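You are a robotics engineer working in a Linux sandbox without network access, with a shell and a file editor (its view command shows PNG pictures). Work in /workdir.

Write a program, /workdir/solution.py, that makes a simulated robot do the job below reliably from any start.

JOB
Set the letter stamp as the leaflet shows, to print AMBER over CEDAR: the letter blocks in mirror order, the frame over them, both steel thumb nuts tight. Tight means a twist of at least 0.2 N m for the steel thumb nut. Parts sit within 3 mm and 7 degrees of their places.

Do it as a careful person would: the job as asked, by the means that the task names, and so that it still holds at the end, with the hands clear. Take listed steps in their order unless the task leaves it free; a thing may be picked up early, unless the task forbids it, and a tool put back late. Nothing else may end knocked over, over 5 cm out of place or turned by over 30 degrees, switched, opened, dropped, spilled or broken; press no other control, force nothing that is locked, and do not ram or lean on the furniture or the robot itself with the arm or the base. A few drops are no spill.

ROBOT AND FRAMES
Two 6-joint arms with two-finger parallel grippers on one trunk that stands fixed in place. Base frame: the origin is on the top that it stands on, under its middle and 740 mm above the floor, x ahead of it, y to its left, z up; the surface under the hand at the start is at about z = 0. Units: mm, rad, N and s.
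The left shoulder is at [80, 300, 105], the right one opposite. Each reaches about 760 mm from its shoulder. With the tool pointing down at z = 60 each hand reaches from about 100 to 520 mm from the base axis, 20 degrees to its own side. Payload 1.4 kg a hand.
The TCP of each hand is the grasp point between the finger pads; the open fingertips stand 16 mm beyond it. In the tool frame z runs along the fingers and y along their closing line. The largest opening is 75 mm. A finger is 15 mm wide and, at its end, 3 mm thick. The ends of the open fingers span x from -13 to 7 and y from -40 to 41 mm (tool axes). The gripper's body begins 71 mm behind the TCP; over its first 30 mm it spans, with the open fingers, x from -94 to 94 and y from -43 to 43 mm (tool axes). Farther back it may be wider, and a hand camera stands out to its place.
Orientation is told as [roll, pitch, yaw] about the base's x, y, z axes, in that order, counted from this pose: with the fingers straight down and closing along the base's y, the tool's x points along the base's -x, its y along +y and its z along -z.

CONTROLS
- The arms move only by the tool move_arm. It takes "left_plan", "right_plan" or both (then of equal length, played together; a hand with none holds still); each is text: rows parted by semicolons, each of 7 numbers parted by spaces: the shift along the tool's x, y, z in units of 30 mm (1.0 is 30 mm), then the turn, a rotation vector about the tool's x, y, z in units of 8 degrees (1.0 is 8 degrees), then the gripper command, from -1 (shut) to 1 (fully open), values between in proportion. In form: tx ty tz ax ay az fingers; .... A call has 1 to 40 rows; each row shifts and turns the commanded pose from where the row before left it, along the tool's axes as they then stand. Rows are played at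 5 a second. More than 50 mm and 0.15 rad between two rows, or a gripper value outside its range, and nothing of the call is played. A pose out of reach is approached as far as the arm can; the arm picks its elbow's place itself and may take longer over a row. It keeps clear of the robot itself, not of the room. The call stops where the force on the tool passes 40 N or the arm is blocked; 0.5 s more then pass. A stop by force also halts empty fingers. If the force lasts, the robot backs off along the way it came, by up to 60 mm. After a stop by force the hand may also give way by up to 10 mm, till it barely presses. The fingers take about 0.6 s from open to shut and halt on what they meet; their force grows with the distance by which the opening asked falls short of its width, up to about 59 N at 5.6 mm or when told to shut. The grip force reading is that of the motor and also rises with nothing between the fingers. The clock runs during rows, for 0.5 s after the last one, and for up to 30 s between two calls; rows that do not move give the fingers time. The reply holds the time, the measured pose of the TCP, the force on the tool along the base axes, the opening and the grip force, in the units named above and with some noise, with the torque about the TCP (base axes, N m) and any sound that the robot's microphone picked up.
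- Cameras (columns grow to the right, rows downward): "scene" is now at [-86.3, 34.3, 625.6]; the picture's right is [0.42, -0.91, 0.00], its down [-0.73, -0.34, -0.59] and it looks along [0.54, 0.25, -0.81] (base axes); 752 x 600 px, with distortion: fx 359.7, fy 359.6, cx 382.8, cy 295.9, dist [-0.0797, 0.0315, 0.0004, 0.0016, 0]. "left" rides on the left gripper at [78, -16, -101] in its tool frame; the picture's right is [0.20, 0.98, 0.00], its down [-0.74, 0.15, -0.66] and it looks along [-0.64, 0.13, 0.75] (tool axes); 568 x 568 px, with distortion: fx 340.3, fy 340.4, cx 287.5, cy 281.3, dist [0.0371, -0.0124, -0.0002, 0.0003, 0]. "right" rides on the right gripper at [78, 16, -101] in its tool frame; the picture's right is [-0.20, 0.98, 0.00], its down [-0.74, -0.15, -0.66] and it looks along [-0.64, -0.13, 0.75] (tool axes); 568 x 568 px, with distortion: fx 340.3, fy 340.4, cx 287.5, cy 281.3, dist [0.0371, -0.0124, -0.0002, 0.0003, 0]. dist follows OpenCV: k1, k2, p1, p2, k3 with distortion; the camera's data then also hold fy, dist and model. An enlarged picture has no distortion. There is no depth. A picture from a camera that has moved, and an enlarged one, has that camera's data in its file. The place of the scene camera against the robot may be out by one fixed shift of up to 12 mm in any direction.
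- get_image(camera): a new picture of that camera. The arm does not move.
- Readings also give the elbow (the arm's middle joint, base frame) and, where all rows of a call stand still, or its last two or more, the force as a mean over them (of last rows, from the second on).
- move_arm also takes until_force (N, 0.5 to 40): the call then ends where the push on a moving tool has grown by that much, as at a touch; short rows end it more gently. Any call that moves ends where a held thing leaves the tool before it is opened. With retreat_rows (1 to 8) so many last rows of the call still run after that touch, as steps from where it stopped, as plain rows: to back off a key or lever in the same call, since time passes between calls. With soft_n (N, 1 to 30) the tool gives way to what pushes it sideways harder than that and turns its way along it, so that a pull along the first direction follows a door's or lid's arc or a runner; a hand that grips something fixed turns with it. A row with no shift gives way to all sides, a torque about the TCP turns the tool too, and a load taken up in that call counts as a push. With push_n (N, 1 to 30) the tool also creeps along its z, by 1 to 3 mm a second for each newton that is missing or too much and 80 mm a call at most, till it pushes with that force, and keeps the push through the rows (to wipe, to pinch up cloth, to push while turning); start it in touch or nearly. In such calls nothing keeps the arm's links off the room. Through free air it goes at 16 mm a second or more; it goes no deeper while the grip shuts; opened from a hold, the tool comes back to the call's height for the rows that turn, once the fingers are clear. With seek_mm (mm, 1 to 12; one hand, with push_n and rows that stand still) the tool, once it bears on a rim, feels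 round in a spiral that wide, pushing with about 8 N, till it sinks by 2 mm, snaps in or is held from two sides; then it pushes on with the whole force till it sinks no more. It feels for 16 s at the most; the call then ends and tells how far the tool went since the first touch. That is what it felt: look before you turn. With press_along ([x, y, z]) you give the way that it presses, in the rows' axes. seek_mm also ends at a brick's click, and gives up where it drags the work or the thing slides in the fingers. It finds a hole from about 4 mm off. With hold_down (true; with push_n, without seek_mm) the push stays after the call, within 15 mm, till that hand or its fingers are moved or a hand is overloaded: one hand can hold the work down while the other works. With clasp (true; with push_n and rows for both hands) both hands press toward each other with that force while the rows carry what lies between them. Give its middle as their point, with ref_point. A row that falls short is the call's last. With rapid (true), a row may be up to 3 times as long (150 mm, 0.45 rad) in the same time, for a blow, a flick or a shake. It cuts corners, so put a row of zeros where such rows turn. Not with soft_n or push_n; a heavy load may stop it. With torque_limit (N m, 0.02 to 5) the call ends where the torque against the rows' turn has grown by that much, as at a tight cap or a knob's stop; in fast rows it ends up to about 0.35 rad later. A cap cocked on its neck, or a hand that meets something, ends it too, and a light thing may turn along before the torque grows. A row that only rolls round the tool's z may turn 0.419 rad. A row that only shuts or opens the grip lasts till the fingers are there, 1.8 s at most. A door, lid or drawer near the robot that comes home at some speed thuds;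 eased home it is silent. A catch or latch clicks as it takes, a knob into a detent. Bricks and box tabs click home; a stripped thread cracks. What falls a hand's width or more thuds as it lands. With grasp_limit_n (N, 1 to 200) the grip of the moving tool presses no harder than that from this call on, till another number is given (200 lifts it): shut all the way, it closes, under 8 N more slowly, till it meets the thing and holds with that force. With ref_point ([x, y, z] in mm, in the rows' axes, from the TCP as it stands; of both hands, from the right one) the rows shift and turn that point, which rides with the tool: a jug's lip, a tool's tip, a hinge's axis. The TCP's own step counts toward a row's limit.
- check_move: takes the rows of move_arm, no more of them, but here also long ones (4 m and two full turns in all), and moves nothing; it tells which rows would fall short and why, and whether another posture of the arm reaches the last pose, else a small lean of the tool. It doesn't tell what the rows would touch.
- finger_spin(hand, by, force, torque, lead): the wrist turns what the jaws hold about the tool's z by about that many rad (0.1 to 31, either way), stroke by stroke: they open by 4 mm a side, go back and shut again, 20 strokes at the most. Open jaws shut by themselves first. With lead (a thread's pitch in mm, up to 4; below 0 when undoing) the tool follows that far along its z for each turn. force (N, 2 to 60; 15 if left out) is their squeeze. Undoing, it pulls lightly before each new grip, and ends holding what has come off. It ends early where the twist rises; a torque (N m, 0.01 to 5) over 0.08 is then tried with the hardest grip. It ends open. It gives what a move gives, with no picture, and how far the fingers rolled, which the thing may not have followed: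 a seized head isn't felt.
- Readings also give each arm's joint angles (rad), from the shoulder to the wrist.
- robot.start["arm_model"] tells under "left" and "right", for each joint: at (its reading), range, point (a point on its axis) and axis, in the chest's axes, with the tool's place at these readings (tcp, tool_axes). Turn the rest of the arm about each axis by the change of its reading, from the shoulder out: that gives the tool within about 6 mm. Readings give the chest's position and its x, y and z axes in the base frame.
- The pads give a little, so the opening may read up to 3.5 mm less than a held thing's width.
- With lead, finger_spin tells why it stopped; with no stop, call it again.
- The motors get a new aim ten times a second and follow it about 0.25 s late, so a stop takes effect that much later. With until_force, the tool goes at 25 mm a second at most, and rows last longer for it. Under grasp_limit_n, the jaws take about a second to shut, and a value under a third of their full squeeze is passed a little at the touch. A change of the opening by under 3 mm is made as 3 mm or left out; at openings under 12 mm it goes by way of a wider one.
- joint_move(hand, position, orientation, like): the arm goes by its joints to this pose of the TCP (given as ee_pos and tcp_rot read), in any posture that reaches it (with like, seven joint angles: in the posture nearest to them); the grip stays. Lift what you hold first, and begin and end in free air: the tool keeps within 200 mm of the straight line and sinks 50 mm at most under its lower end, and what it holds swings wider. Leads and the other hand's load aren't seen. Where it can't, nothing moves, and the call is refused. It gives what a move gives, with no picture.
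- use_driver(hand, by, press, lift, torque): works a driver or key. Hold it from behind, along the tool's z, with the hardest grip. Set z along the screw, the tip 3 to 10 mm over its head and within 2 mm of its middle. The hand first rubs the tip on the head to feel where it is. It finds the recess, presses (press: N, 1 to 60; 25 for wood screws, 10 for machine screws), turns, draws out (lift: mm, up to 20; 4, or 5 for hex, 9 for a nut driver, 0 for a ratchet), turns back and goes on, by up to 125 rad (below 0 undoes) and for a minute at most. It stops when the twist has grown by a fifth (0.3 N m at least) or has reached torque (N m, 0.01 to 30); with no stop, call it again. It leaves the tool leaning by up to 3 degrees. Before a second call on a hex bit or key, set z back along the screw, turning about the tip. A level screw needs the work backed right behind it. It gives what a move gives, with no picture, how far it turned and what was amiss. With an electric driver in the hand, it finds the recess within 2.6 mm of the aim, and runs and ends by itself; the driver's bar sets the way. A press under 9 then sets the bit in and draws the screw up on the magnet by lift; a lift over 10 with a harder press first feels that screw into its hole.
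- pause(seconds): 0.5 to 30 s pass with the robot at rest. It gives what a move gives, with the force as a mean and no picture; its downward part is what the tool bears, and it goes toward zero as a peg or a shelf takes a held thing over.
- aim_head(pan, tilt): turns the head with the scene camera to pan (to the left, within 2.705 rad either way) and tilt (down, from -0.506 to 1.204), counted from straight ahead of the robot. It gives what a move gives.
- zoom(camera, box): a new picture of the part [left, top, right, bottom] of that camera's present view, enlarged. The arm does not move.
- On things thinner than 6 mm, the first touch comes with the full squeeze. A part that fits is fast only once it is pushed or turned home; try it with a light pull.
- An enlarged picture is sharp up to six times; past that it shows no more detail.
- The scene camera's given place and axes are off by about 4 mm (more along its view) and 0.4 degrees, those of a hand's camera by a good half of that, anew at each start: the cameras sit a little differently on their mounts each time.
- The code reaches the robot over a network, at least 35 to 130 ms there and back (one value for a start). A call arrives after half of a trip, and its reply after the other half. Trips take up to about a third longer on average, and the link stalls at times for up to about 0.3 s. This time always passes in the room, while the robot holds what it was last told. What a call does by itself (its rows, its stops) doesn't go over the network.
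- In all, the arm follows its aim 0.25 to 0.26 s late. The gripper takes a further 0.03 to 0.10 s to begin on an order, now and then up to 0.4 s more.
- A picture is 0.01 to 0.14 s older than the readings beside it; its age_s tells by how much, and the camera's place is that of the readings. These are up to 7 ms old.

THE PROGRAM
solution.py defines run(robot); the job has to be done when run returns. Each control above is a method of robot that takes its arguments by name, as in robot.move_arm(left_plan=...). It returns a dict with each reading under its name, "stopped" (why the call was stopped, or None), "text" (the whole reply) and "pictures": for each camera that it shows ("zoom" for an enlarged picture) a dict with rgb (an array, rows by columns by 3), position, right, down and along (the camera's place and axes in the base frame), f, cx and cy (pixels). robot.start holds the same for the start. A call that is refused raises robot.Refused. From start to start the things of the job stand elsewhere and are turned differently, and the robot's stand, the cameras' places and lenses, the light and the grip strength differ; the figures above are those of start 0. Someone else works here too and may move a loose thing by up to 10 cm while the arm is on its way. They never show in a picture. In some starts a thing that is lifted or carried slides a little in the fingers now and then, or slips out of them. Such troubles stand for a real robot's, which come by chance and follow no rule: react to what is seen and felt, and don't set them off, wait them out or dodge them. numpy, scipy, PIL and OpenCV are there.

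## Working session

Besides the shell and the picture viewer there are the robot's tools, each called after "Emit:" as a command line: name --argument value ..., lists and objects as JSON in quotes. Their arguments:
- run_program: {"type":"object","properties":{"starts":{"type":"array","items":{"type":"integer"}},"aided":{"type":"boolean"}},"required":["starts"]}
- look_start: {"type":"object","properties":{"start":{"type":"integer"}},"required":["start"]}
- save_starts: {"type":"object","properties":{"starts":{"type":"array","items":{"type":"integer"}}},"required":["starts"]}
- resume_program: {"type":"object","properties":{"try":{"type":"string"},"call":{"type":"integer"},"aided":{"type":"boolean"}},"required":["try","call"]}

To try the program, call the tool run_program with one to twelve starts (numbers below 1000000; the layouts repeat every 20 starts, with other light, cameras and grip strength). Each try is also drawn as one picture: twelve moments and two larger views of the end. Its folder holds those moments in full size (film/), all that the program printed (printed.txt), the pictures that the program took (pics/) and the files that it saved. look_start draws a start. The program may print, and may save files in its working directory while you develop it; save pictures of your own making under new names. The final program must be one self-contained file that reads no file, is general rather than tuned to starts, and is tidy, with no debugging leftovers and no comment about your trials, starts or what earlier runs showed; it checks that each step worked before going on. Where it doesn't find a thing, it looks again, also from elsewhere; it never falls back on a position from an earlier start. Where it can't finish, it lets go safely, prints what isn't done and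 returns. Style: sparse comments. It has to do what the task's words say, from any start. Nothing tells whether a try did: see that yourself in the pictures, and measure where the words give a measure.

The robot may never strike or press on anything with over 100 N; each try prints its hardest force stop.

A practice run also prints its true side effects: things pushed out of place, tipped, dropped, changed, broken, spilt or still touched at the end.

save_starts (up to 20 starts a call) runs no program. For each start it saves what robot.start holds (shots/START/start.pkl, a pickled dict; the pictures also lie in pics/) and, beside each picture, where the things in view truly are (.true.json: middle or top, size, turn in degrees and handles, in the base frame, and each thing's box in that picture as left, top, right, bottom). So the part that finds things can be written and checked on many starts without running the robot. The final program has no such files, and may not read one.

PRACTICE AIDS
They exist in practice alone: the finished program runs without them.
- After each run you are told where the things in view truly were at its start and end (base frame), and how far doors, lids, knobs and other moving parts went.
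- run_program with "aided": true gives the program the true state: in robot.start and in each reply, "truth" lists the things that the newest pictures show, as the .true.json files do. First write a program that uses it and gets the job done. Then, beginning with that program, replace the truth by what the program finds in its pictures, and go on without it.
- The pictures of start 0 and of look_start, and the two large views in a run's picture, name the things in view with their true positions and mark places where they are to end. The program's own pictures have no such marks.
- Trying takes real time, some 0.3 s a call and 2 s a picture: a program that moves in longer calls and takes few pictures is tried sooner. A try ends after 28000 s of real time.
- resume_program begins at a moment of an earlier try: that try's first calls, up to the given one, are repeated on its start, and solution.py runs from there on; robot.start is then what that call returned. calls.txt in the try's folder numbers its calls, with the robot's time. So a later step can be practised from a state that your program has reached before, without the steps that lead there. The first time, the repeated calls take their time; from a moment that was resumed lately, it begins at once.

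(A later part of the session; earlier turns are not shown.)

View /tmp/a.png

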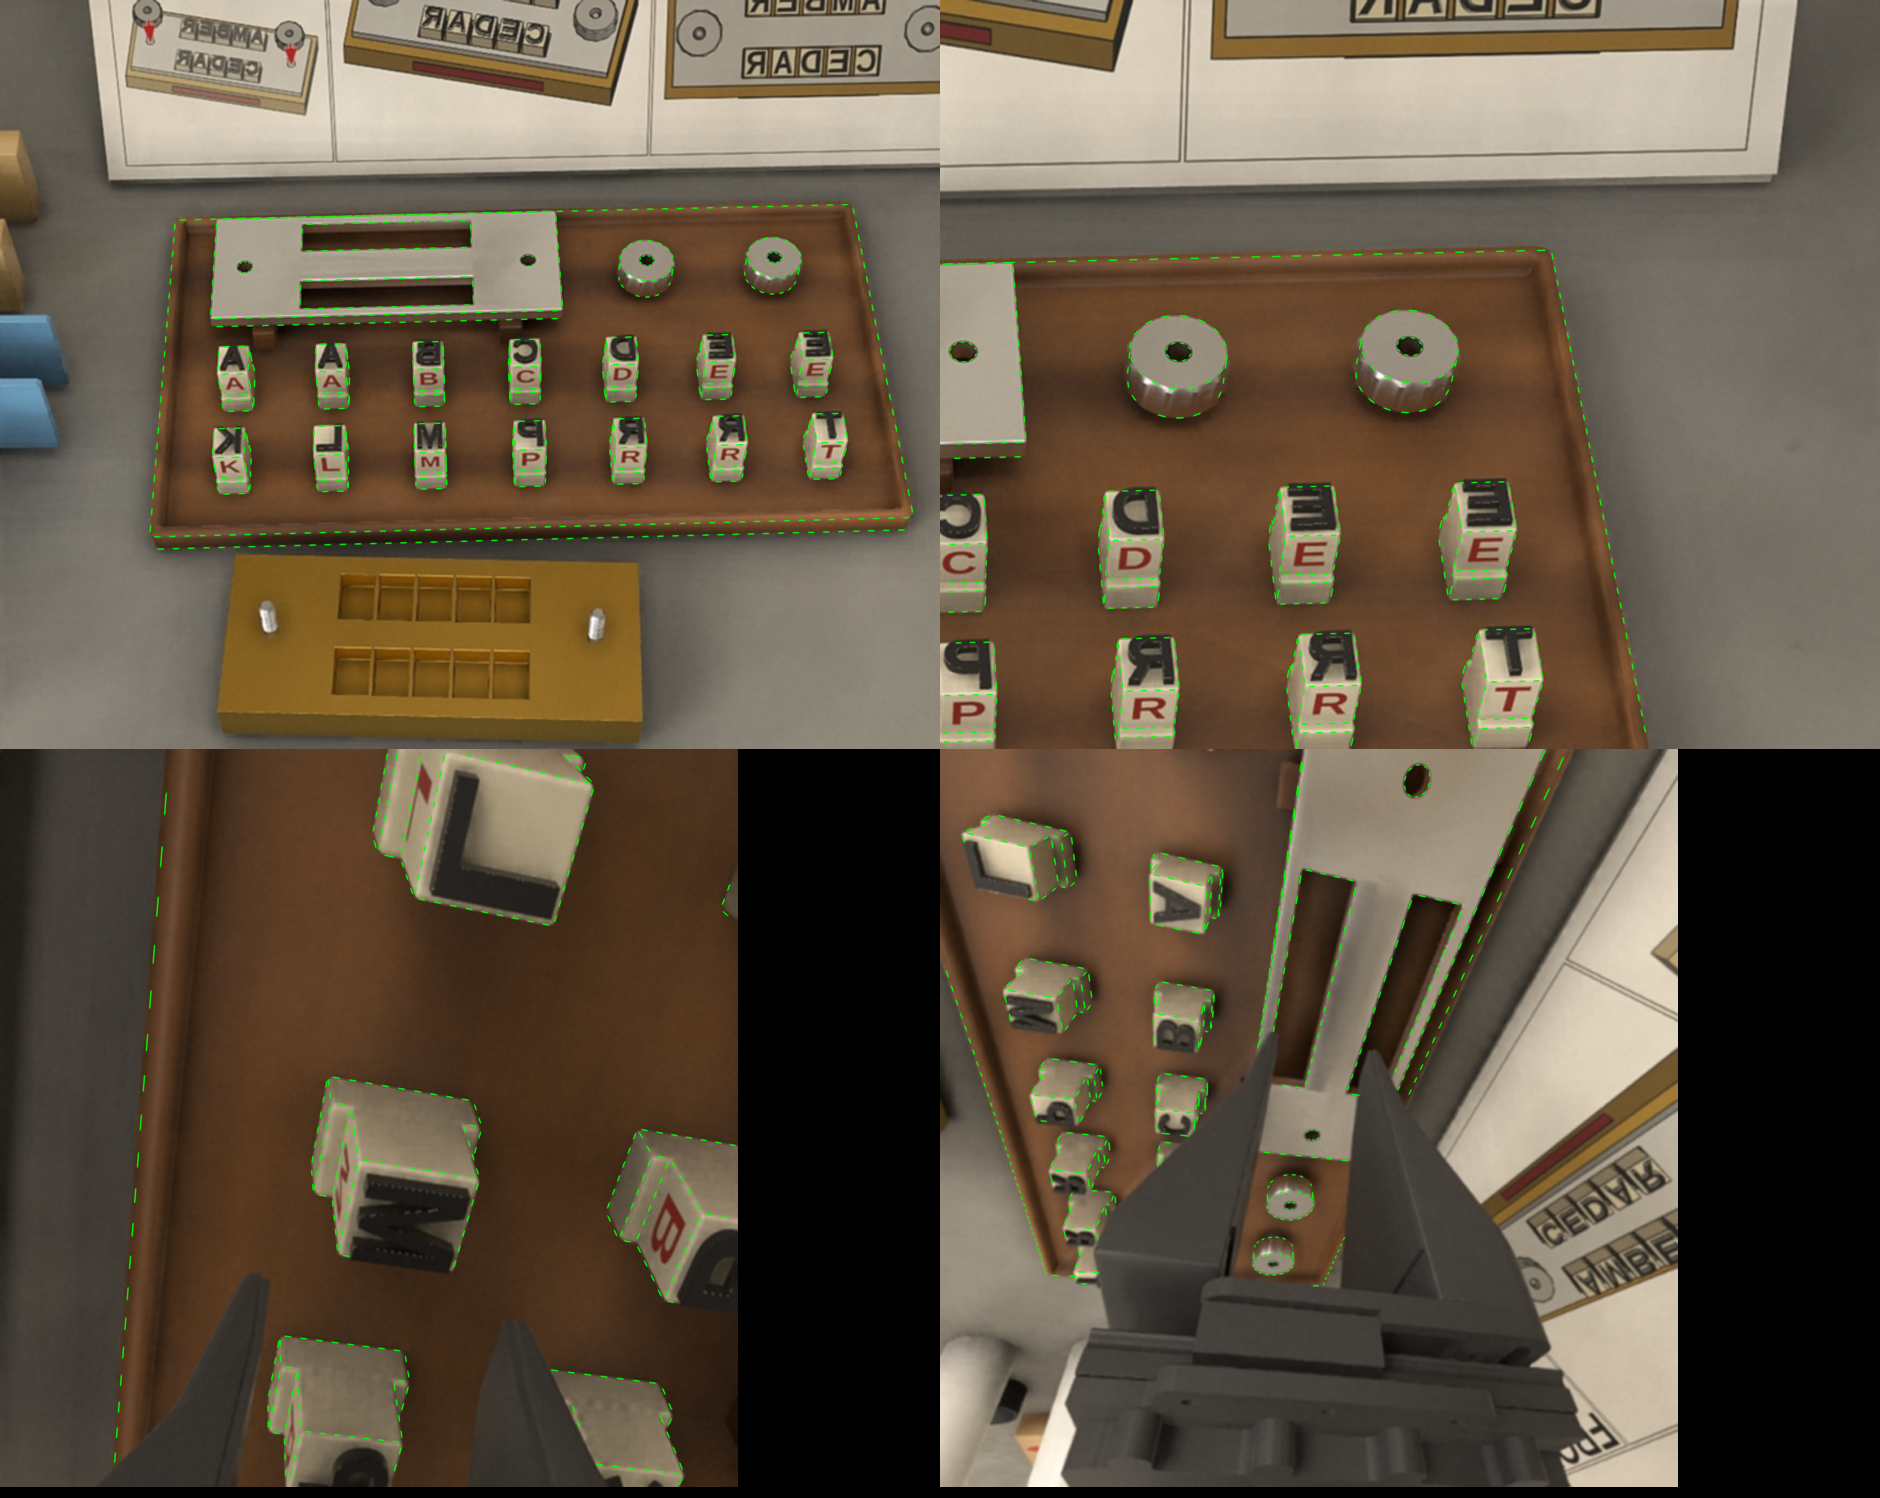

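```bash
cd /workdir; ls; ls runs; cat src/a_geom.py; cat src/b_vision.py
```

```text
base0.py
dev.py
devlog.py
dimfit.py
exp_arm.py
mont.py
pics
runs
shots
solution.py
src
start0
summ.py
t1.py
t2.py
t3.py
t4.py
t5.py
t6.py
t7.py
t8.py
t9.py
002_start1
003_start13
004_start13
005_start13
005_start14
005_start16
006_start16
007_start16
008_start16
009_start14
"""Sets a letter stamp to print AMBER over CEDAR: letter blocks, locking frame, two thumb nuts."""
import math

import cv2
import numpy as np
from scipy import ndimage
from scipy.spatial.transform import Rotation

rad, deg = math.radians, math.degrees
UP = np.array([0., 0., 1.])
TOOL_DOWN = np.diag([-1., 1., -1.])


# ---------------------------------------------------------------- poses

def pose(p=(0, 0, 0), R=None):
    T = np.eye(4)
    T[:3, 3] = p
    if R is not None:
        T[:3, :3] = R
    return T


def turn(v):
    return cv2.Rodrigues(np.asarray(v, float))[0]


def turn_vector(R):
    return Rotation.from_matrix(R[:3, :3]).as_rotvec()


def flat(x, y, z, yaw):
    return pose((x, y, z), turn((0, 0, yaw)))


def hand_down(x, y, z, yaw):
    return pose((x, y, z), turn((0, 0, yaw)) @ TOOL_DOWN)


def inv(T):
    return pose(-T[:3, :3].T @ T[:3, 3], T[:3, :3].T)


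def apply(T, P):
    return np.asarray(P, float) @ T[:3, :3].T + T[:3, 3]


def shifted(T, d):
    return pose(T[:3, 3] + d, T[:3, :3])


def nudged(T, d):
    """T shifted by d[:3] and turned about its own origin by d[3:], in the outer axes."""
    return pose(T[:3, 3] + d[:3], turn(d[3:]) @ T[:3, :3])


def gap(A, B):
    """The nudge that takes B to A."""
    return np.r_[A[:3, 3] - B[:3, 3], turn_vector(A[:3, :3] @ B[:3, :3].T)]


def yaw_of(T):
    return math.atan2(T[1, 0], T[0, 0])


def hand_yaw(T):
    return math.atan2(-T[0, 1], T[1, 1])


def tilt_of(T):
    return math.acos(min(1., max(-1., T[2, 2])))


def wrap(a, period=2 * math.pi):
    return (a + period / 2) % period - period / 2


def norm(v):
    return float(np.linalg.norm(v))


class Chain:
    """Kinematics of one arm."""

    def __init__(self, model, chest):
        self.used = [i for i, a in enumerate(model['axis']) if norm(a) > .5]
        self.zero = np.array(model['at'])[self.used]
        self.range = np.array(model['range'])[self.used]
        self.point = apply(chest, np.array(model['point'])[self.used])
        self.axis = np.array(model['axis'])[self.used] @ chest[:3, :3].T
        self.axis /= np.linalg.norm(self.axis, axis=1, keepdims=True)
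        axes = Rotation.from_matrix(np.array(model['tool_axes']).T).as_matrix()
        self.tool = chest @ pose(model['tcp'], axes)

    def forward(self, q):
        """The tool's pose and its Jacobian."""
        T, points, axes = np.eye(4), [], []
        for angle, p, a in zip(q - self.zero, self.point, self.axis):
            points.append(apply(T, p))
            axes.append(T[:3, :3] @ a)
            R = turn(a * angle)
            T = T @ pose(p - R @ p, R)
        T = T @ self.tool
        axes = np.array(axes)
        return T, np.vstack([np.cross(axes, T[:3, 3] - np.array(points)).T, axes.T])

    def solve(self, T):
        """Joint angles for a pose and how far the tightest joint is from its limit (below 0: out of reach)."""
        q = self.zero.copy()
        d = T[:2, 3] - self.point[0, :2]
        bearing = math.atan2(d[1], d[0])
        q[0] = bearing * self.axis[0, 2]
        q[5] = wrap(hand_yaw(T) - bearing) * self.axis[5, 2]
        weight = np.array([1, 1, 1, 200, 200, 200.])
        for _ in range(40):
            now, J = self.forward(q)
            e = gap(T, now) * weight
            if norm(e) < .05:
                q[5] = wrap(q[5])
                return q, float(np.minimum(q - self.range[:, 0], self.range[:, 1] - q).min())
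            J = J * weight[:, None]
            step = np.linalg.solve(J.T @ J + 4 * np.eye(6), J.T @ e)
            q = q + step * min(1., .4 / norm(step))
        return q, -1.


# ---------------------------------------------------------------- pictures and edge fitting

class View:
    """One picture with its camera."""

    def __init__(self, pic):
        axes = np.array([pic['right'], pic['down'], pic['along']], float).T
        self.T = pose(pic['position'], Rotation.from_matrix(axes).as_matrix())
        self.f = np.array([pic['f'], pic.get('fy', pic['f'])])
        self.c = np.array([pic['cx'], pic['cy']])
        self.dist = np.array(pic['dist'], float) if pic.get('dist') is not None else np.zeros(5)
        self.rgb = cv2.GaussianBlur(np.asarray(pic['rgb'], np.float32)[..., :3], (0, 0), .7)
        self.tone = np.log(self.rgb + 25)
        self.h, self.w = self.rgb.shape[:2]
        self.free = np.ones((self.h, self.w), np.uint8)

    def local(self, P):
        return (np.asarray(P, float) - self.T[:3, 3]) @ self.T[:3, :3]

    def pixels(self, C):
        z = np.maximum(C[..., 2], 1.)
        x, y = np.clip(C[..., 0] / z, -1.8, 1.8), np.clip(C[..., 1] / z, -1.8, 1.8)
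        k1, k2, p1, p2, _ = self.dist
        r2 = x * x + y * y
        s = 1 + (k1 + k2 * np.minimum(r2, 2.)) * np.minimum(r2, 2.)
        return np.stack([x * s + 2 * p1 * x * y + p2 * (r2 + 2 * x * x),
                         y * s + p1 * (r2 + 2 * y * y) + 2 * p2 * x * y], -1) * self.f + self.c

    def project(self, P):
        return self.pixels(self.local(P))

    def on_level(self, uv, z):
        """Where the rays through pixels meet the level z."""
        K = np.array([[self.f[0], 0, self.c[0]], [0, self.f[1], self.c[1]], [0, 0, 1]])
        xy = cv2.undistortPoints(np.asarray(uv, float).reshape(-1, 1, 2), K, self.dist)[:, 0]
        d = np.c_[xy, np.ones(len(xy))] @ self.T[:3, :3].T
        return self.T[:3, 3] + d * ((z - self.T[2, 3]) / np.minimum(d[:, 2], -1e-3))[:, None]

    def sample(self, image, uv):
        uv = np.asarray(uv, np.float32)
        grid = uv.reshape(-1, 2)
        n = len(grid)
        grid = np.resize(grid, (n // 512 + 1, 512, 2))
        out = cv2.remap(image, grid, None, cv2.INTER_LINEAR, borderMode=cv2.BORDER_REPLICATE)
        return out.reshape((-1,) + image.shape[2:])[:n].reshape(uv.shape[:-1] + image.shape[2:])

    def shows(self, uv, margin=2):
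        u, v = np.rint(uv[..., 0]).astype(int), np.rint(uv[..., 1]).astype(int)
        inside = (u >= margin) & (u < self.w - margin) & (v >= margin) & (v < self.h - margin)
        return inside & (self.free[np.clip(v, 0, self.h - 1), np.clip(u, 0, self.w - 1)] > 0)

    def cover(self, P, grow=2):
        """Leaves out the part of the picture that the hull of the points P fills."""
        hull = cv2.convexHull(np.rint(self.project(P)).astype(np.int32))
        cv2.fillConvexPoly(self.free, hull, 0)
        cv2.polylines(self.free, [hull], True, 0, max(1, int(2 * grow)))


def box_corners(lo, hi):
    return np.array([[x, y, z] for x in (lo[0], hi[0]) for y in (lo[1], hi[1]) for z in (lo[2], hi[2])], float)


def loop(points):
    return [(points[i - 1], points[i]) for i in range(len(points))]


def rectangle(x, y, half_x, half_y, z):
    return loop([(x - half_x, y - half_y, z), (x + half_x, y - half_y, z),
                 (x + half_x, y + half_y, z), (x - half_x, y + half_y, z)])


def circle(x, y, r, z, n=16):
    r *= 1 / math.cos(math.pi / n)
    return loop([(x + r * math.cos(a), y + r * math.sin(a), z) for a in np.arange(n) * 2 * math.pi / n])


def uprights(half_x, half_y, z0, z1):
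    return [((x, y, z0), (x, y, z1)) for x in (-half_x, half_x) for y in (-half_y, half_y)]


def hidden(P, eye, boxes):
    """Which of the points P the boxes hide from the eye."""
    d = eye - P
    d = np.where(np.abs(d) < 1e-9, 1e-9, d)
    out = np.zeros(len(P), bool)
    for lo, hi in boxes:
        a, b = (np.array(lo) + .05 - P) / d, (np.array(hi) - .05 - P) / d
        near, far = np.minimum(a, b).max(1), np.maximum(a, b).min(1)
        out |= (far > np.maximum(near, 0)) & (near < 1)
    return out


class Shape:
    """A part as straight edges, upright cylinders (x, y, r, z0, z1) and the boxes that hide things."""

    def __init__(self, edges, boxes, posts=(), rims=()):
        self.edges, self.boxes, self.posts, self.rims = np.array(edges, float), boxes, posts, rims

    def outline(self, eye):
        edges = [self.edges.reshape(-1, 2, 3)]
        for x, y, r, z0, z1 in self.posts:
            toward = math.atan2(eye[1] - y, eye[0] - x)
            spread = math.acos(min(1., r / max(r, math.hypot(eye[0] - x, eye[1] - y))))
            arc = [(x + r * math.cos(a), y + r * math.sin(a)) for a in toward + np.linspace(-spread, spread, 9)]
            edges.append([((*p, z0), (*p, z1)) for p in (arc[0], arc[-1])])
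            if (x, y) in self.rims:
                edges.append([((*a, z0), (*b, z0)) for a, b in zip(arc, arc[1:])])
        return np.concatenate(edges)

    def marks(self, view, T, others=(), spacing=12):
        """Short visible pieces of the edges: their middles and half-lengths, in the part's axes."""
        eye = apply(inv(T), view.T[:3, 3])
        edges = self.outline(eye)
        ends = view.project(apply(T, edges))
        length = np.linalg.norm(ends[:, 1] - ends[:, 0], axis=1)
        count = np.clip(np.rint(length / spacing), 1, 60).astype(int) * (length > 3)
        which = np.repeat(np.arange(len(edges)), count)
        step = (edges[which, 1] - edges[which, 0]) / count[which, None]
        P = edges[which, 0] + step * (np.arange(len(which)) - np.repeat(np.cumsum(count) - count, count) + .5)[:, None]
        W = apply(T, P)
        keep = ~hidden(P, eye, self.boxes) & view.shows(view.project(W), 4) & (view.local(W)[:, 2] > 20)
        for shape, U in others:
            back = inv(U)
            keep &= ~hidden(apply(back, W), apply(back, view.T[:3, 3]), shape.boxes)
        return P[keep], step[keep] * .4


def edge_profiles(view, W, half, reach):
    """Edge strength across each piece, and how its place across changes with a shift of the piece."""
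    uv = view.project(W)
    along = view.project(W + half) - uv
    across = along[:, ::-1] * [1, -1] / np.maximum(np.linalg.norm(along, axis=1, keepdims=True), 1e-6)
    step = .5 if reach <= 8 else 1.
    offsets = np.arange(-reach - step, reach + step + .01, step)
    grid = (uv[:, None, None] + across[:, None, None] * offsets[None, :, None, None]
            + along[:, None, None] * np.linspace(-1, 1, 5)[None, None, :, None])
    line = view.sample(view.tone, grid).mean(2)
    strength = np.linalg.norm(line[:, 2:] - line[:, :-2], axis=2) / (2 * step)
    strength *= view.shows(grid[:, 1:-1, 2])
    slope = np.stack([((view.project(W + e) - uv) * across).sum(1) for e in np.eye(3) * .1], 1) * 10
    return offsets[1:-1], strength, slope


def edge_peaks(offsets, strength):
    """The few strongest edges on each profile: places and weights."""
    a, b, c = strength[:, :-2], strength[:, 1:-1], strength[:, 2:]
    height = np.where((b > a) & (b >= c) & (a > 0) & (c > 0), b, 0)
    place = offsets[1:-1] + (offsets[1] - offsets[0]) * .5 * (a - c) / np.minimum(a - 2 * b + c, -1e-9)
    best = np.argsort(-height, axis=1)[:, :6]
    height, place = np.take_along_axis(height, best, 1), np.take_along_axis(place, best, 1)
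    weight = height ** 2 / (height ** 2 + .03 ** 2) * np.sqrt(height / (height[:, :1] + 1e-9))
    return np.where(height > 0, place, 0), weight


class Fit:
    def __init__(self, T, support, count, information):
        self.T, self.support, self.count, self.information = T, support, count, information


def fit_edges(shape, T, views, spread, reach, others=(), prior=None, spacing=12):
    """Moves a part from the pose T till its edges lie on those in the pictures.

    spread: how far the pose may lie from the prior, per axis (mm and rad); reach: the first search width in mm.
    """
    prior = T if prior is None else prior
    stiffness = np.diag(1 / np.asarray(spread, float) ** 2)
    support, count, H = 0., 0, np.zeros((6, 6))
    for width in (reach, reach * .55, reach * .3, reach * .15, 0):
        rows, places, weights, widths = [], [], [], []
        for view in views:
            P, half = shape.marks(view, T, others, spacing)
            if len(P) < 3:
                continue
            W = apply(T, P)
            pixels = max(3., min(60., width * view.f[0] / np.median(view.local(W)[:, 2])))
            offsets, strength, slope = edge_profiles(view, W, half @ T[:3, :3].T, math.ceil(pixels) + 1)
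            place, weight = edge_peaks(offsets, strength)
            rows.append(np.c_[slope, np.cross(W - T[:3, 3], slope)])
            places.append(place)
            weights.append(weight)
            widths.append(np.full(len(P), pixels))
        if not rows:
            return Fit(T, 0., 0, H)
        J, place, weight, widths = (np.concatenate(a) for a in (rows, places, weights, widths))
        start, d = gap(T, prior), np.zeros(6)
        for scale in (.55, .5, .45, .4, .35, .3, .3, .3):
            sigma = widths * scale
            miss = place - (J @ d)[:, None]
            vote = weight * np.exp(-.5 * (miss / sigma[:, None]) ** 2)
            total = vote.sum(1)
            trust = total / (total + .15) / sigma ** 2 / 4
            H = (J * trust[:, None]).T @ J
            pull = J.T @ (trust * (vote * miss).sum(1) / (total + 1e-9))
            d += np.linalg.solve(H + stiffness, pull - stiffness @ (start + d))
        T = nudged(T, d)
        support, count = float(np.minimum(vote.max(1) * 2, 1).mean()), len(J)
    return Fit(T, support, count, H)


def edge_maps(view, slack):
    """For eight directions: how much of an edge lies within some pixels, above the local average."""
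    tone = cv2.GaussianBlur(view.tone, (0, 0), .8)
    gx, gy = (cv2.Sobel(tone, cv2.CV_32F, *o, scale=1 / 8) for o in ((1, 0), (0, 1)))
    xx, xy, yy = (gx * gx).sum(2), (gx * gy).sum(2), (gy * gy).sum(2)
    clear = cv2.erode(view.free, np.ones((3, 3), np.uint8))
    disc = cv2.getStructuringElement(cv2.MORPH_ELLIPSE, (2 * slack + 1,) * 2)
    maps = []
    for a in np.arange(8) * math.pi / 8:
        c, s = math.cos(a), math.sin(a)
        power = xx * c * c + 2 * xy * c * s + yy * s * s
        edge = power / (power + .025 ** 2) * (power / (xx + yy + 1e-12)) ** 4 * clear
        edge = cv2.blur(cv2.dilate(edge, disc), (slack + 1, slack + 1))
        maps.append((edge - .7 * cv2.blur(edge, (41, 41))) * view.free)
    return maps


def search_edges(shape, T, view, span, yaws=(0,), lifts=(0,), others=(), slack=3, keep=4):
    """The likeliest poses of a part within span mm of T, best first."""
    maps, found = edge_maps(view, slack), []
    depth = view.local(T[:3, 3])[2]
    n = int(min(220, span * view.f[0] / depth))
    maps = [cv2.copyMakeBorder(m, n, n, n, n, cv2.BORDER_CONSTANT, value=0) for m in maps]
    for yaw in yaws:
        for lift in lifts:
            U = nudged(T, np.array([0, 0, lift, 0, 0, yaw]))
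            P, half = shape.marks(view, U, others, 9)
            if len(P) < 8:
                continue
            uv = view.project(apply(U, P))
            along = view.project(apply(U, P + half)) - uv
            kind = np.rint(np.arctan2(along[:, 0], -along[:, 1]) / (math.pi / 8)).astype(int) % 8
            score = np.zeros((2 * n + 1, 2 * n + 1), np.float32)
            for (u, v), k in zip(np.rint(uv).astype(int), kind):
                score += maps[k][v:v + 2 * n + 1, u:u + 2 * n + 1]
            middle = uv.mean(0)
            for _ in range(2):
                _, best, _, (u, v) = cv2.minMaxLoc(score)
                cv2.circle(score, (u, v), 4 * slack, -1e3, -1)
                a, b = (np.r_[(m - view.c) / view.f, 1] for m in (middle, middle + (u - n, v - n)))
                R = turn(view.T[:3, :3] @ np.cross(a, b) / norm(a) / norm(b))
                eye = view.T[:3, 3]
                found.append((best / len(P), pose(eye + R @ (U[:3, 3] - eye), R @ U[:3, :3])))
    found.sort(key=lambda f: -f[0])
    return [U for _, U in found[:keep]]
```

```bash
cd /workdir; cat dev.py devlog.py exp_arm.py; cat t3.py t8.py t9.py
```

```text
import pickle, json, glob, os, numpy as np, cv2
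from PIL import Image
np.set_printoptions(precision=2,suppress=True,linewidth=200)
def load(run):
    log=pickle.load(open(f'{run}/log.pkl','rb'))
    return log
def pic(run,i,log=None):
    f=glob.glob(f'{run}/pics/{i:03d}_*.png')[0]
    p=json.load(open(f[:-4]+'.json'))
    p={k:(np.array(v) if isinstance(v,list) else v) for k,v in p.items()}
    p['rgb']=np.array(Image.open(f).convert('RGB'))
    return p
def draw(view,items,scale=1,col=(0,255,0)):
    im=np.clip(view.rgb,0,255).astype(np.uint8)
    im=cv2.resize(im,None,fx=scale,fy=scale,interpolation=cv2.INTER_CUBIC)
    for it in items:
        shape,T=it[:2]
        P,h=shape.marks(view,T,it[2] if len(it)>2 else ())
        R=T[:3,:3];t=T[:3,3]
        a=view.project((P-h*.5)@R.T+t); b=view.project((P+h*.5)@R.T+t)
        for p,q in zip(a,b):
            cv2.line(im,tuple(np.rint(((p+.5)*scale-.5)*16).astype(int)),tuple(np.rint(((q+.5)*scale-.5)*16).astype(int)),col,1,cv2.LINE_AA,4)
    return im
def sheet(ims,out,cols=3,labels=None):
    w=max(i.shape[1] for i in ims);h=max(i.shape[0] for i in ims)
    W=np.zeros((h*((len(ims)+cols-1)//cols),w*cols,3),np.uint8)
    for k,i in enumerate(ims):
        i=np.ascontiguousarray(i if i.ndim==3 else np.dstack([i]*3))
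        if labels is not None: cv2.putText(i,str(labels[k]),(3,14),0,.5,(255,0,0),1)
        W[h*(k//cols):h*(k//cols)+i.shape[0],w*(k%cols):w*(k%cols)+i.shape[1]]=i
    Image.fromarray(W).save(out)
_maps={}
def pic(run,i):
    if run not in _maps:
        log=load(run)
        files=[f for f in sorted(glob.glob(f'{run}/pics/*.png'),key=lambda f:int(os.path.basename(f).split('_')[0])) if not os.path.basename(f).startswith('000')]
        idx=[i for i,l in enumerate(log) if i and l[2].get('pictures')]
        assert len(idx)==len(files),(len(idx),len(files))
        _maps[run]=(dict(zip(idx,files)),log)
    m,log=_maps[run]
    p=dict(list(log[i][2]['pictures'].values())[0])
    p['rgb']=np.array(Image.open(m[i]).convert('RGB'))
    return p

class Logged:
    def __init__(s,robot):
        s._r=robot; s.start=robot.start; s.Refused=robot.Refused; s.log=[('start',{},s.strip(robot.start))]
    def strip(s,r):
        r=dict(r); r['pictures']={c:{k:v for k,v in p.items() if k!='rgb'} for c,p in r.get('pictures',{}).items()}
        return r
    def __getattr__(s,n):
        def f(**k):
            try: r=getattr(s._r,n)(**k)
            except s._r.Refused as e:
                s.log.append((n,k,{'refused':str(e)})); raise
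            s.log.append((n,k,s.strip(r))); return r
        return f
_run=run
def run(robot):
    import pickle
    r=Logged(robot)
    try: _run(r)
    finally: pickle.dump(r.log,open('log.pkl','wb'))
class Arm:
    def __init__(s,robot,n):
        s.r,s.n=robot,n; s.last=st=robot.start
        s.chain=Chain(st['arm_model'][n],pose(st['chest position'],np.array(st['chest axes']).T))
        s.aim=s.read(); s.g=1.
    def read(s): return pose(s.last[s.n+'_ee_pos'],Rotation.from_euler('xyz',s.last[s.n+'_tcp_rot']).as_matrix()@TOOL_DOWN)
    def go(s,T,w=None,step=30,still=2,**k):
        if w is not None: s.g=w/37.5-1
        m=s.chain.solve(T)[1]
        assert m>0,(m,T)
        d=T[:3,3]-s.aim[:3,3]; r=turn_vector(s.aim[:3,:3].T@T[:3,:3])
        n=max(1,int(np.ceil(max(norm(d)/step,norm(r)/.14)))); R=s.aim[:3,:3]; rows=[]
        for i in range(n):
            rows.append([*(R.T@d/n/30),*(r/n/rad(8)),s.g]); R=R@turn(r/n)
        rows+=[[0]*6+[s.g]]*still
        s.last=s.r.move_arm(**{s.n+'_plan':';'.join(' '.join('%.5f'%v for v in r) for r in rows)},**k)
        s.aim=T if not s.last['stopped'] else s.read()
def scene_zoom(robot,P,h):
    v=View(robot.get_image(camera='scene')['pictures']['scene']); u,w=v.project(np.array(P,float))
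    robot.zoom(camera='scene',box=[int(u-h),int(w-h*.8),int(u+h),int(w+h*.8)])
def path(s,Ts,step=30,still=2,**k):
    rows=[]; cur=s.aim
    for T,nmin in Ts:
        d=T[:3,3]-cur[:3,3]; r=turn_vector(cur[:3,:3].T@T[:3,:3])
        n=max(nmin,int(np.ceil(max(norm(d)/step,norm(r)/.14)))); R=cur[:3,:3]
        for i in range(n):
            rows.append([*(R.T@d/n/30),*(r/n/rad(8)),s.g]); R=R@turn(r/n)
        cur=T
    rows+=[[0]*6+[s.g]]*still
    s.last=s.r.move_arm(**{s.n+'_plan':';'.join(' '.join('%.5f'%v for v in r) for r in rows)},**k)
    s.aim=cur if not s.last['stopped'] else s.read()
exec(open('src/a_geom.py').read()+open('src/b_vision.py').read()+open('dimfit.py').read())
from dev import *
import time
def holder(h=16,px=7,py=10.5,pitch=15.6,row=17,sx=63.6,sr=2.5,st=36,L=82,Wd=36,dep=7):
    e=rectangle(0,0,L,Wd,h)+rectangle(0,0,L,Wd,0)+uprights(L,Wd,0,h)
    for y in (-row,row):
        for i in range(5): e+=rectangle((i-2)*pitch,y,px,py,h)
    for x in (-sx,sx): e+=circle(x,0,sr,st,8)
    return Shape(e,[((-L,-Wd,0),(L,Wd,h))],posts=[(x,0,sr,h,st) for x in (-sx,sx)])
def darkmask(v):
    m=((v.rgb.max(2)<95)&(v.rgb.max(2)-v.rgb.min(2)<14)).astype(np.uint8)
    v.free=1-cv2.dilate(cv2.morphologyEx(m,cv2.MORPH_OPEN,np.ones((5,5),np.uint8)),np.ones((5,5),np.uint8))
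    return v
if __name__=='__main__':
    ims=[];obs=[];meta=[]
    S=holder()
    for run,H in (('runs/005_start13',(259,16,88.4)),('runs/005_start16',(255,16,-94)),('runs/005_start14',(203,-4,-36))):
        log=load(run); T0=flat(H[0],H[1],0,rad(H[2]))
        for n in ('left','right'):
            idx=[i for i,l in enumerate(log) if l[0]=='get_image' and l[1]['camera']==n][:6]
            for i in idx:
                v=darkmask(View(pic(run,i))); z=darkmask(View(pic(run,i+1)))
                t=time.time()
                c=search_edges(S,T0,v,30,yaws=np.radians([-4,0,4]),lifts=(-8,0,8))
                F=max((fit_edges(S,U,[v],[15,15,15,.1,.1,.1],6) for U in c),key=lambda f:f.support)
                F=fit_edges(S,F.T,[v,z],[15,15,15,.1,.1,.1],2)
                r=log[i-1][2]; M=pose(r[n+'_ee_pos'],Rotation.from_euler('xyz',r[n+'_tcp_rot']).as_matrix()@TOOL_DOWN)
                true=T0@inv(F.T)@M; g=gap(true,M)
                print(run[-2:],n,i,g[:3],np.degrees(g[3:]),round(F.support,2),F.count,round(time.time()-t,2))
                if run[-2:]=="13" and i in (15,23,72,80,84,88): ims.append(draw(v,[(S,F.T)],1.1))
                obs.append([[v,z],F.T]); meta.append((run,n,i))
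    sheet(ims,"/tmp/a.png",3)
    par=dict(h=16,px=7,py=10.5,pitch=15.6,row=17,sx=63.6,sr=2.5,st=36,L=82,Wd=36)
    par=dimfit(holder,par,['h','px','py','pitch','row','sx','sr','st','Wd'],obs)
    pickle.dump((meta,[o[1] for o in obs]),open('/tmp/hobs.pkl','wb'))
exec(open('t3.py').read().split("if __name__")[0])
log=load('runs/009_start14')
for i,l in enumerate(log[:16]):
    if l[0]=='move_arm' and 'left_plan' in l[1]: print(i,l[2]['stopped'],l[2]['left_tcp_rot'],l[2]['left_ee_pos'],[k for k in l[2] if not k.startswith(('left_','right_','chest','head'))], l[1]['left_plan'].count(';'))
def letter_edges(x,y,z,wx,fy,by,h1,h2):
    prof=[(-fy,0),(fy,0),(fy,h1),(by,h1),(by,h2),(-by,h2),(-by,h1),(-fy,h1)]
    e=[]
    for s in (-wx,wx): e+=loop([(x+s,y+a,z+b) for a,b in prof])
    e+=[((x-wx,y+a,z+b),(x+wx,y+a,z+b)) for a,b in prof]
    return e,[((x-wx,y-fy,z),(x+wx,y+fy,z+h1)),((x-wx,y-by,z),(x+wx,y+by,z+h2))]
def group(wx=6.5,fy=10,by=8,h1=7,h2=24.5,dy=44,tx=158,ty0=77,ty1=100,th=12,fx=58,fyy=58,fl=78,fw=29.5,fz=24,ft=6,wl=38.5,ww=8,wr=17,hr=3.5,hx=64,n1=58,n2=116,ny=58,nr=13,nz=22,nb=11,nh=3,pitch=42,tb=0):
    e=[];b=[]
    for r in (0,-dy):
        for i in range(7):
            ee,bb=letter_edges((i-3)*pitch,r,6,wx,fy,by,h1,h2); e+=ee;b+=bb
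    cy,hy=(ty1-ty0)/2,(ty1+ty0)/2
    e+=rectangle(0,cy,tx,hy,th)+rectangle(0,cy,tx,hy,tb); b.append(((-tx,-ty0,tb),(tx,ty1,5)))
    e+=rectangle(-fx,fyy,fl,fw,fz)+rectangle(-fx,fyy,fl,fw,fz-ft); b.append(((-fx-fl,fyy-fw,fz-ft),(-fx+fl,fyy+fw,fz)))
    for s in (-1,1): e+=rectangle(-fx,fyy+s*wr,wl,ww,fz)+circle(-fx+s*hx,fyy,hr,fz,10)
    for n in (n1,n2): e+=circle(n,ny,nr,nz,16)+circle(n,ny,nh,nz,8); b.append(((n-9,ny-9,nb),(n+9,ny+9,nz)))
    return Shape(e,b,posts=[(n,ny,nr,nb,nz) for n in (n1,n2)],rims=[(n,ny) for n in (n1,n2)])
if __name__=='__main__':
    S=group(); obs=[];ims=[];meta=[]
    for run,C in (('runs/005_start13',(394.3,-23,-89)),('runs/005_start16',(411.2,15,-91)),('runs/005_start14',(390.7,57,-88.5))):
        log=load(run); T0=flat(C[0],C[1],0,rad(C[2]))
        vs=[View(pic(run,i)) for i in (4,5,6)]
        c=search_edges(S,T0,vs[0],20)
        F=max((fit_edges(S,U,vs,[15,15,8,.01,.01,.03],5) for U in c),key=lambda f:f.support)
        print('scene',gap(F.T,T0)[:3],np.degrees(gap(F.T,T0)[3:]),F.support); obs.append([vs,F.T]); meta.append((run,'scene',4))
        n='left'
        for i in [i for i,l in enumerate(log) if l[0]=='get_image' and l[1]['camera']==n][6:12]:
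            v=darkmask(View(pic(run,i))); z=darkmask(View(pic(run,i+1)))
            c=search_edges(S,T0,v,25,yaws=np.radians([-3,0,3]),lifts=(0,8,16),keep=6)
            F=max((fit_edges(S,U,[v],[15,15,15,.1,.1,.1],6) for U in c),key=lambda f:f.support)
            F=fit_edges(S,F.T,[v,z],[15,15,15,.1,.1,.1],2)
            r=log[i-1][2]; M=pose(r[n+'_ee_pos'],Rotation.from_euler('xyz',r[n+'_tcp_rot']).as_matrix()@TOOL_DOWN)
            g=gap(T0@inv(F.T)@M,M)
            print(run[-2:],n,i,g[:3],np.degrees(g[3:]),round(F.support,2),F.count)
            obs.append([[v,z],F.T]); meta.append((run,n,i))
    import inspect
    par={k:v.default for k,v in inspect.signature(group).parameters.items()}
    par=dimfit(group,par,[k for k in par if k not in('pitch',)],obs,widths=(8,6,4,3,2))
    S=group(**par)
    pickle.dump((par,meta,[o[1] for o in obs]),open('/tmp/gobs.pkl','wb'))
    sheet([draw(obs[0][0][0],[(S,obs[0][1])],1.25),draw(obs[0][0][2],[(S,obs[0][1])],1.25),draw(obs[2][0][1],[(S,obs[2][1])],1.3),draw(obs[6][0][0],[(S,obs[6][1])],1.3)],'/tmp/a.png',2)
exec(open('t8.py').read().split("if __name__")[0].split("log=load('runs/009")[0])
src=open('t8.py').read(); exec(src[src.index('def letter_edges'):src.index('if __name__')])
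hm,hT=pickle.load(open('/tmp/hobs.pkl','rb')); par,gm,gT=pickle.load(open('/tmp/gobs.pkl','rb'))
SH=holder(h=16,sx=64,sr=3,st=35,pitch=15.63,row=17.03); SG=group(**par)
W={'13':((259,16,88.4),(394.3,-23,-89)),'16':((255,16,-94),(411.2,15,-91)),'14':((203,-4,-36),(390.7,57,-88.5))}
def skew(v): return np.array([[0,-v[2],v[1]],[v[2],0,-v[0]],[-v[1],v[0],0]])
for key in W:
  run='runs/005_start'+key; log=load(run); st=log[0][2]
  for n in ('left','right'):
    ch=Chain(st['arm_model'][n],pose(st['chest position'],np.array(st['chest axes']).T))
    rows=[]
    for meta,Ts,S,k in ((hm,hT,SH,0),(gm,gT,SG,1)):
      for m,T in zip(meta,Ts):
        if m[0]!=run or m[1]!=n: continue
        i=m[2]; v=darkmask(View(pic(run,i))); z=darkmask(View(pic(run,i+1)))
        F=fit_edges(S,T,[v,z],[15,15,15,.1,.1,.1],2)
        if k==0 and F.support<.84: continue
        r=log[i-1][2]; M=pose(r[n+'_ee_pos'],Rotation.from_euler('xyz',r[n+'_tcp_rot']).as_matrix()@TOOL_DOWN)
        T0=flat(*W[key][k][:2],0,rad(W[key][k][2])); e=gap(T0@inv(F.T)@M,M)
        q=np.array(r[n+'_joint angles'])[ch.used]; _,J=ch.forward(q); R=M[:3,:3]
        sag=J[:,1:4]*(-J[2,1:4]-0)/400
        O=np.zeros((6,6)); 
        O[:2,3*k:3*k+2]=np.eye(2); O[:3,3*k+2]=np.cross(UP,M[:3,3]-T0[:3,3]); O[5,3*k+2]=1
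        A=np.c_[J,sag,np.r_[np.eye(3),np.zeros((3,3))],np.r_[R,np.zeros((3,3))],np.r_[np.cross((R@np.eye(3)).T,-R@[78,0,-101]).T,R],O]
        rows.append((A,e,k,i))
    sd=np.r_[[rad(2)]*6,[rad(1)]*3,[1,1,1],[3,3,3],[rad(.25)]*3,[.3,.3,rad(.3)]*2]
    w=1/np.array([.8,.8,.6,rad(.25),rad(.25),rad(.25)])
    A=np.vstack([a*w[:,None] for a,*_ in rows]+[np.diag(1/sd)]); b=np.r_[np.concatenate([e*w for _,e,*_ in rows]),np.zeros(len(sd))]
    x=np.linalg.lstsq(A,b,rcond=None)[0]
    res=np.array([e-a@x for a,e,*_ in rows]); res[:,3:]*=57.3
    print(key,n,len(rows),'joints',np.degrees(x[:6]),'sag',np.degrees(x[6:9]),'base',x[9:12],'mount',x[12:15],np.degrees(x[15:18]),'rms',np.sqrt((res**2).mean(0)))
    # fingertips
    i=rows[0][3]; z=View(pic(run,i+1)); r=log[i-1][2]; M=pose(r[n+'_ee_pos'],Rotation.from_euler('xyz',r[n+'_tcp_rot']).as_matrix()@TOOL_DOWN)
    C=inv(M)@z.T; z.T=nudged(C,np.r_[x[12:15],x[15:18]]); 
    im=cv2.resize(np.clip(z.rgb*1.5,0,255).astype(np.uint8),None,fx=2,fy=2)
    for sgn in (-1,1):
        for xx in (-10,-5,0,5,10):
            for zz in (16,6,-4):
                u=z.project(np.array([xx,sgn*r[n+'_width']/2,zz]))*2+.5; cv2.circle(im,tuple(np.rint(u).astype(int)),2,(0,255,0) if xx else (255,0,0),-1)
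    globals().setdefault('ims',[]).append(im[700:1136,250:1000])
sheet(ims,'/tmp/a.png',2)
```

View /workdir/start0/pics/000_scene.png

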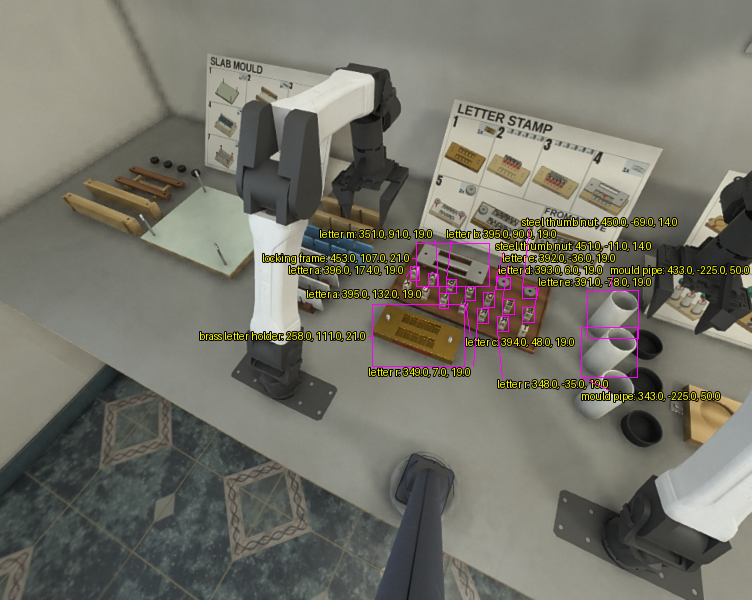

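```bash
cd /workdir; sed -i '1s/.*/exec(open("t3.py").read().split("if __name__")[0])/' t9.py; ls /tmp/*.pkl; time python t9.py
```

```text
/tmp/gobs.pkl
/tmp/hobs.pklTraceback (most recent call last):
  File "/workdir/t9.py", line 4, in <module>
    SH=holder(h=16,sx=64,sr=3,st=35,pitch=15.63,row=17.03); SG=group(**par)
                                                               ^^^^^
NameError: name 'group' is not defined

real	0m0.633s
user	0m0.697s
sys	0m0.076s
```

```bash
cd /workdir; sed -i "2s/.*/src=open('t8.py').read(); exec(src[src.index('def letter_edges'):src.rindex('if __name__')])/" t9.py; time python t9.py
```

```text
13 left 10 joints [ 1.69  0.33  0.45 -1.88  2.76  2.95] sag [-1.25 -0.73  0.03] base [-3.56 -0.54 -0.65] mount [-2.39 -0.65  6.07] [ 0.13 -0.04 -0.04] rms [0.69 1.41 1.39 0.08 0.29 0.13]
13 right 1 joints [-2.4   1.98  0.06  3.02 -0.38 -3.98] sag [ 0.44  0.01 -0.07] base [0.3  0.08 0.15] mount [-0.76 -2.69 -1.33] [-0.06  0.04 -0.02] rms [0.19 0.05 0.05 0.06 0.09 0.05]
16 left 12 joints [-0.53  2.21  1.23  0.36 -0.61 -0.57] sag [-2.72 -0.95 -0.02] base [ 1.11 -1.22 -0.61] mount [-2.38 -1.71  6.04] [0.04 0.11 0.03] rms [0.47 0.59 1.99 0.13 0.27 0.13]
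16 right 6 joints [0.2  0.44 0.23 0.02 2.58 1.84] sag [0.01 0.32 0.13] base [-0.02  0.18 -0.  ] mount [ 0.81 -1.89  0.07] [ 0.1  -0.21  0.06] rms [0.46 0.36 0.68 0.09 0.18 0.09]
14 left 12 joints [ 0.73  0.86  2.18 -3.45  0.02 -0.18] sag [-2.42 -0.34 -0.22] base [-4.73  0.14 -0.12] mount [-1.71  2.34  1.06] [-0.07  0.07 -0.03] rms [0.59 1.07 2.71 0.2  0.21 0.1 ]
14 right 6 joints [-0.66  1.27 -0.71  1.24  1.12 -1.  ] sag [0.2  0.46 0.39] base [0.2  0.33 0.07] mount [ 3.9  -1.43 -0.55] [-0.02  0.05  0.  ] rms [0.55 0.31 0.49 0.1  0.11 0.15]
real	0m14.416s
user	0m14.325s
sys	0m0.240s
```

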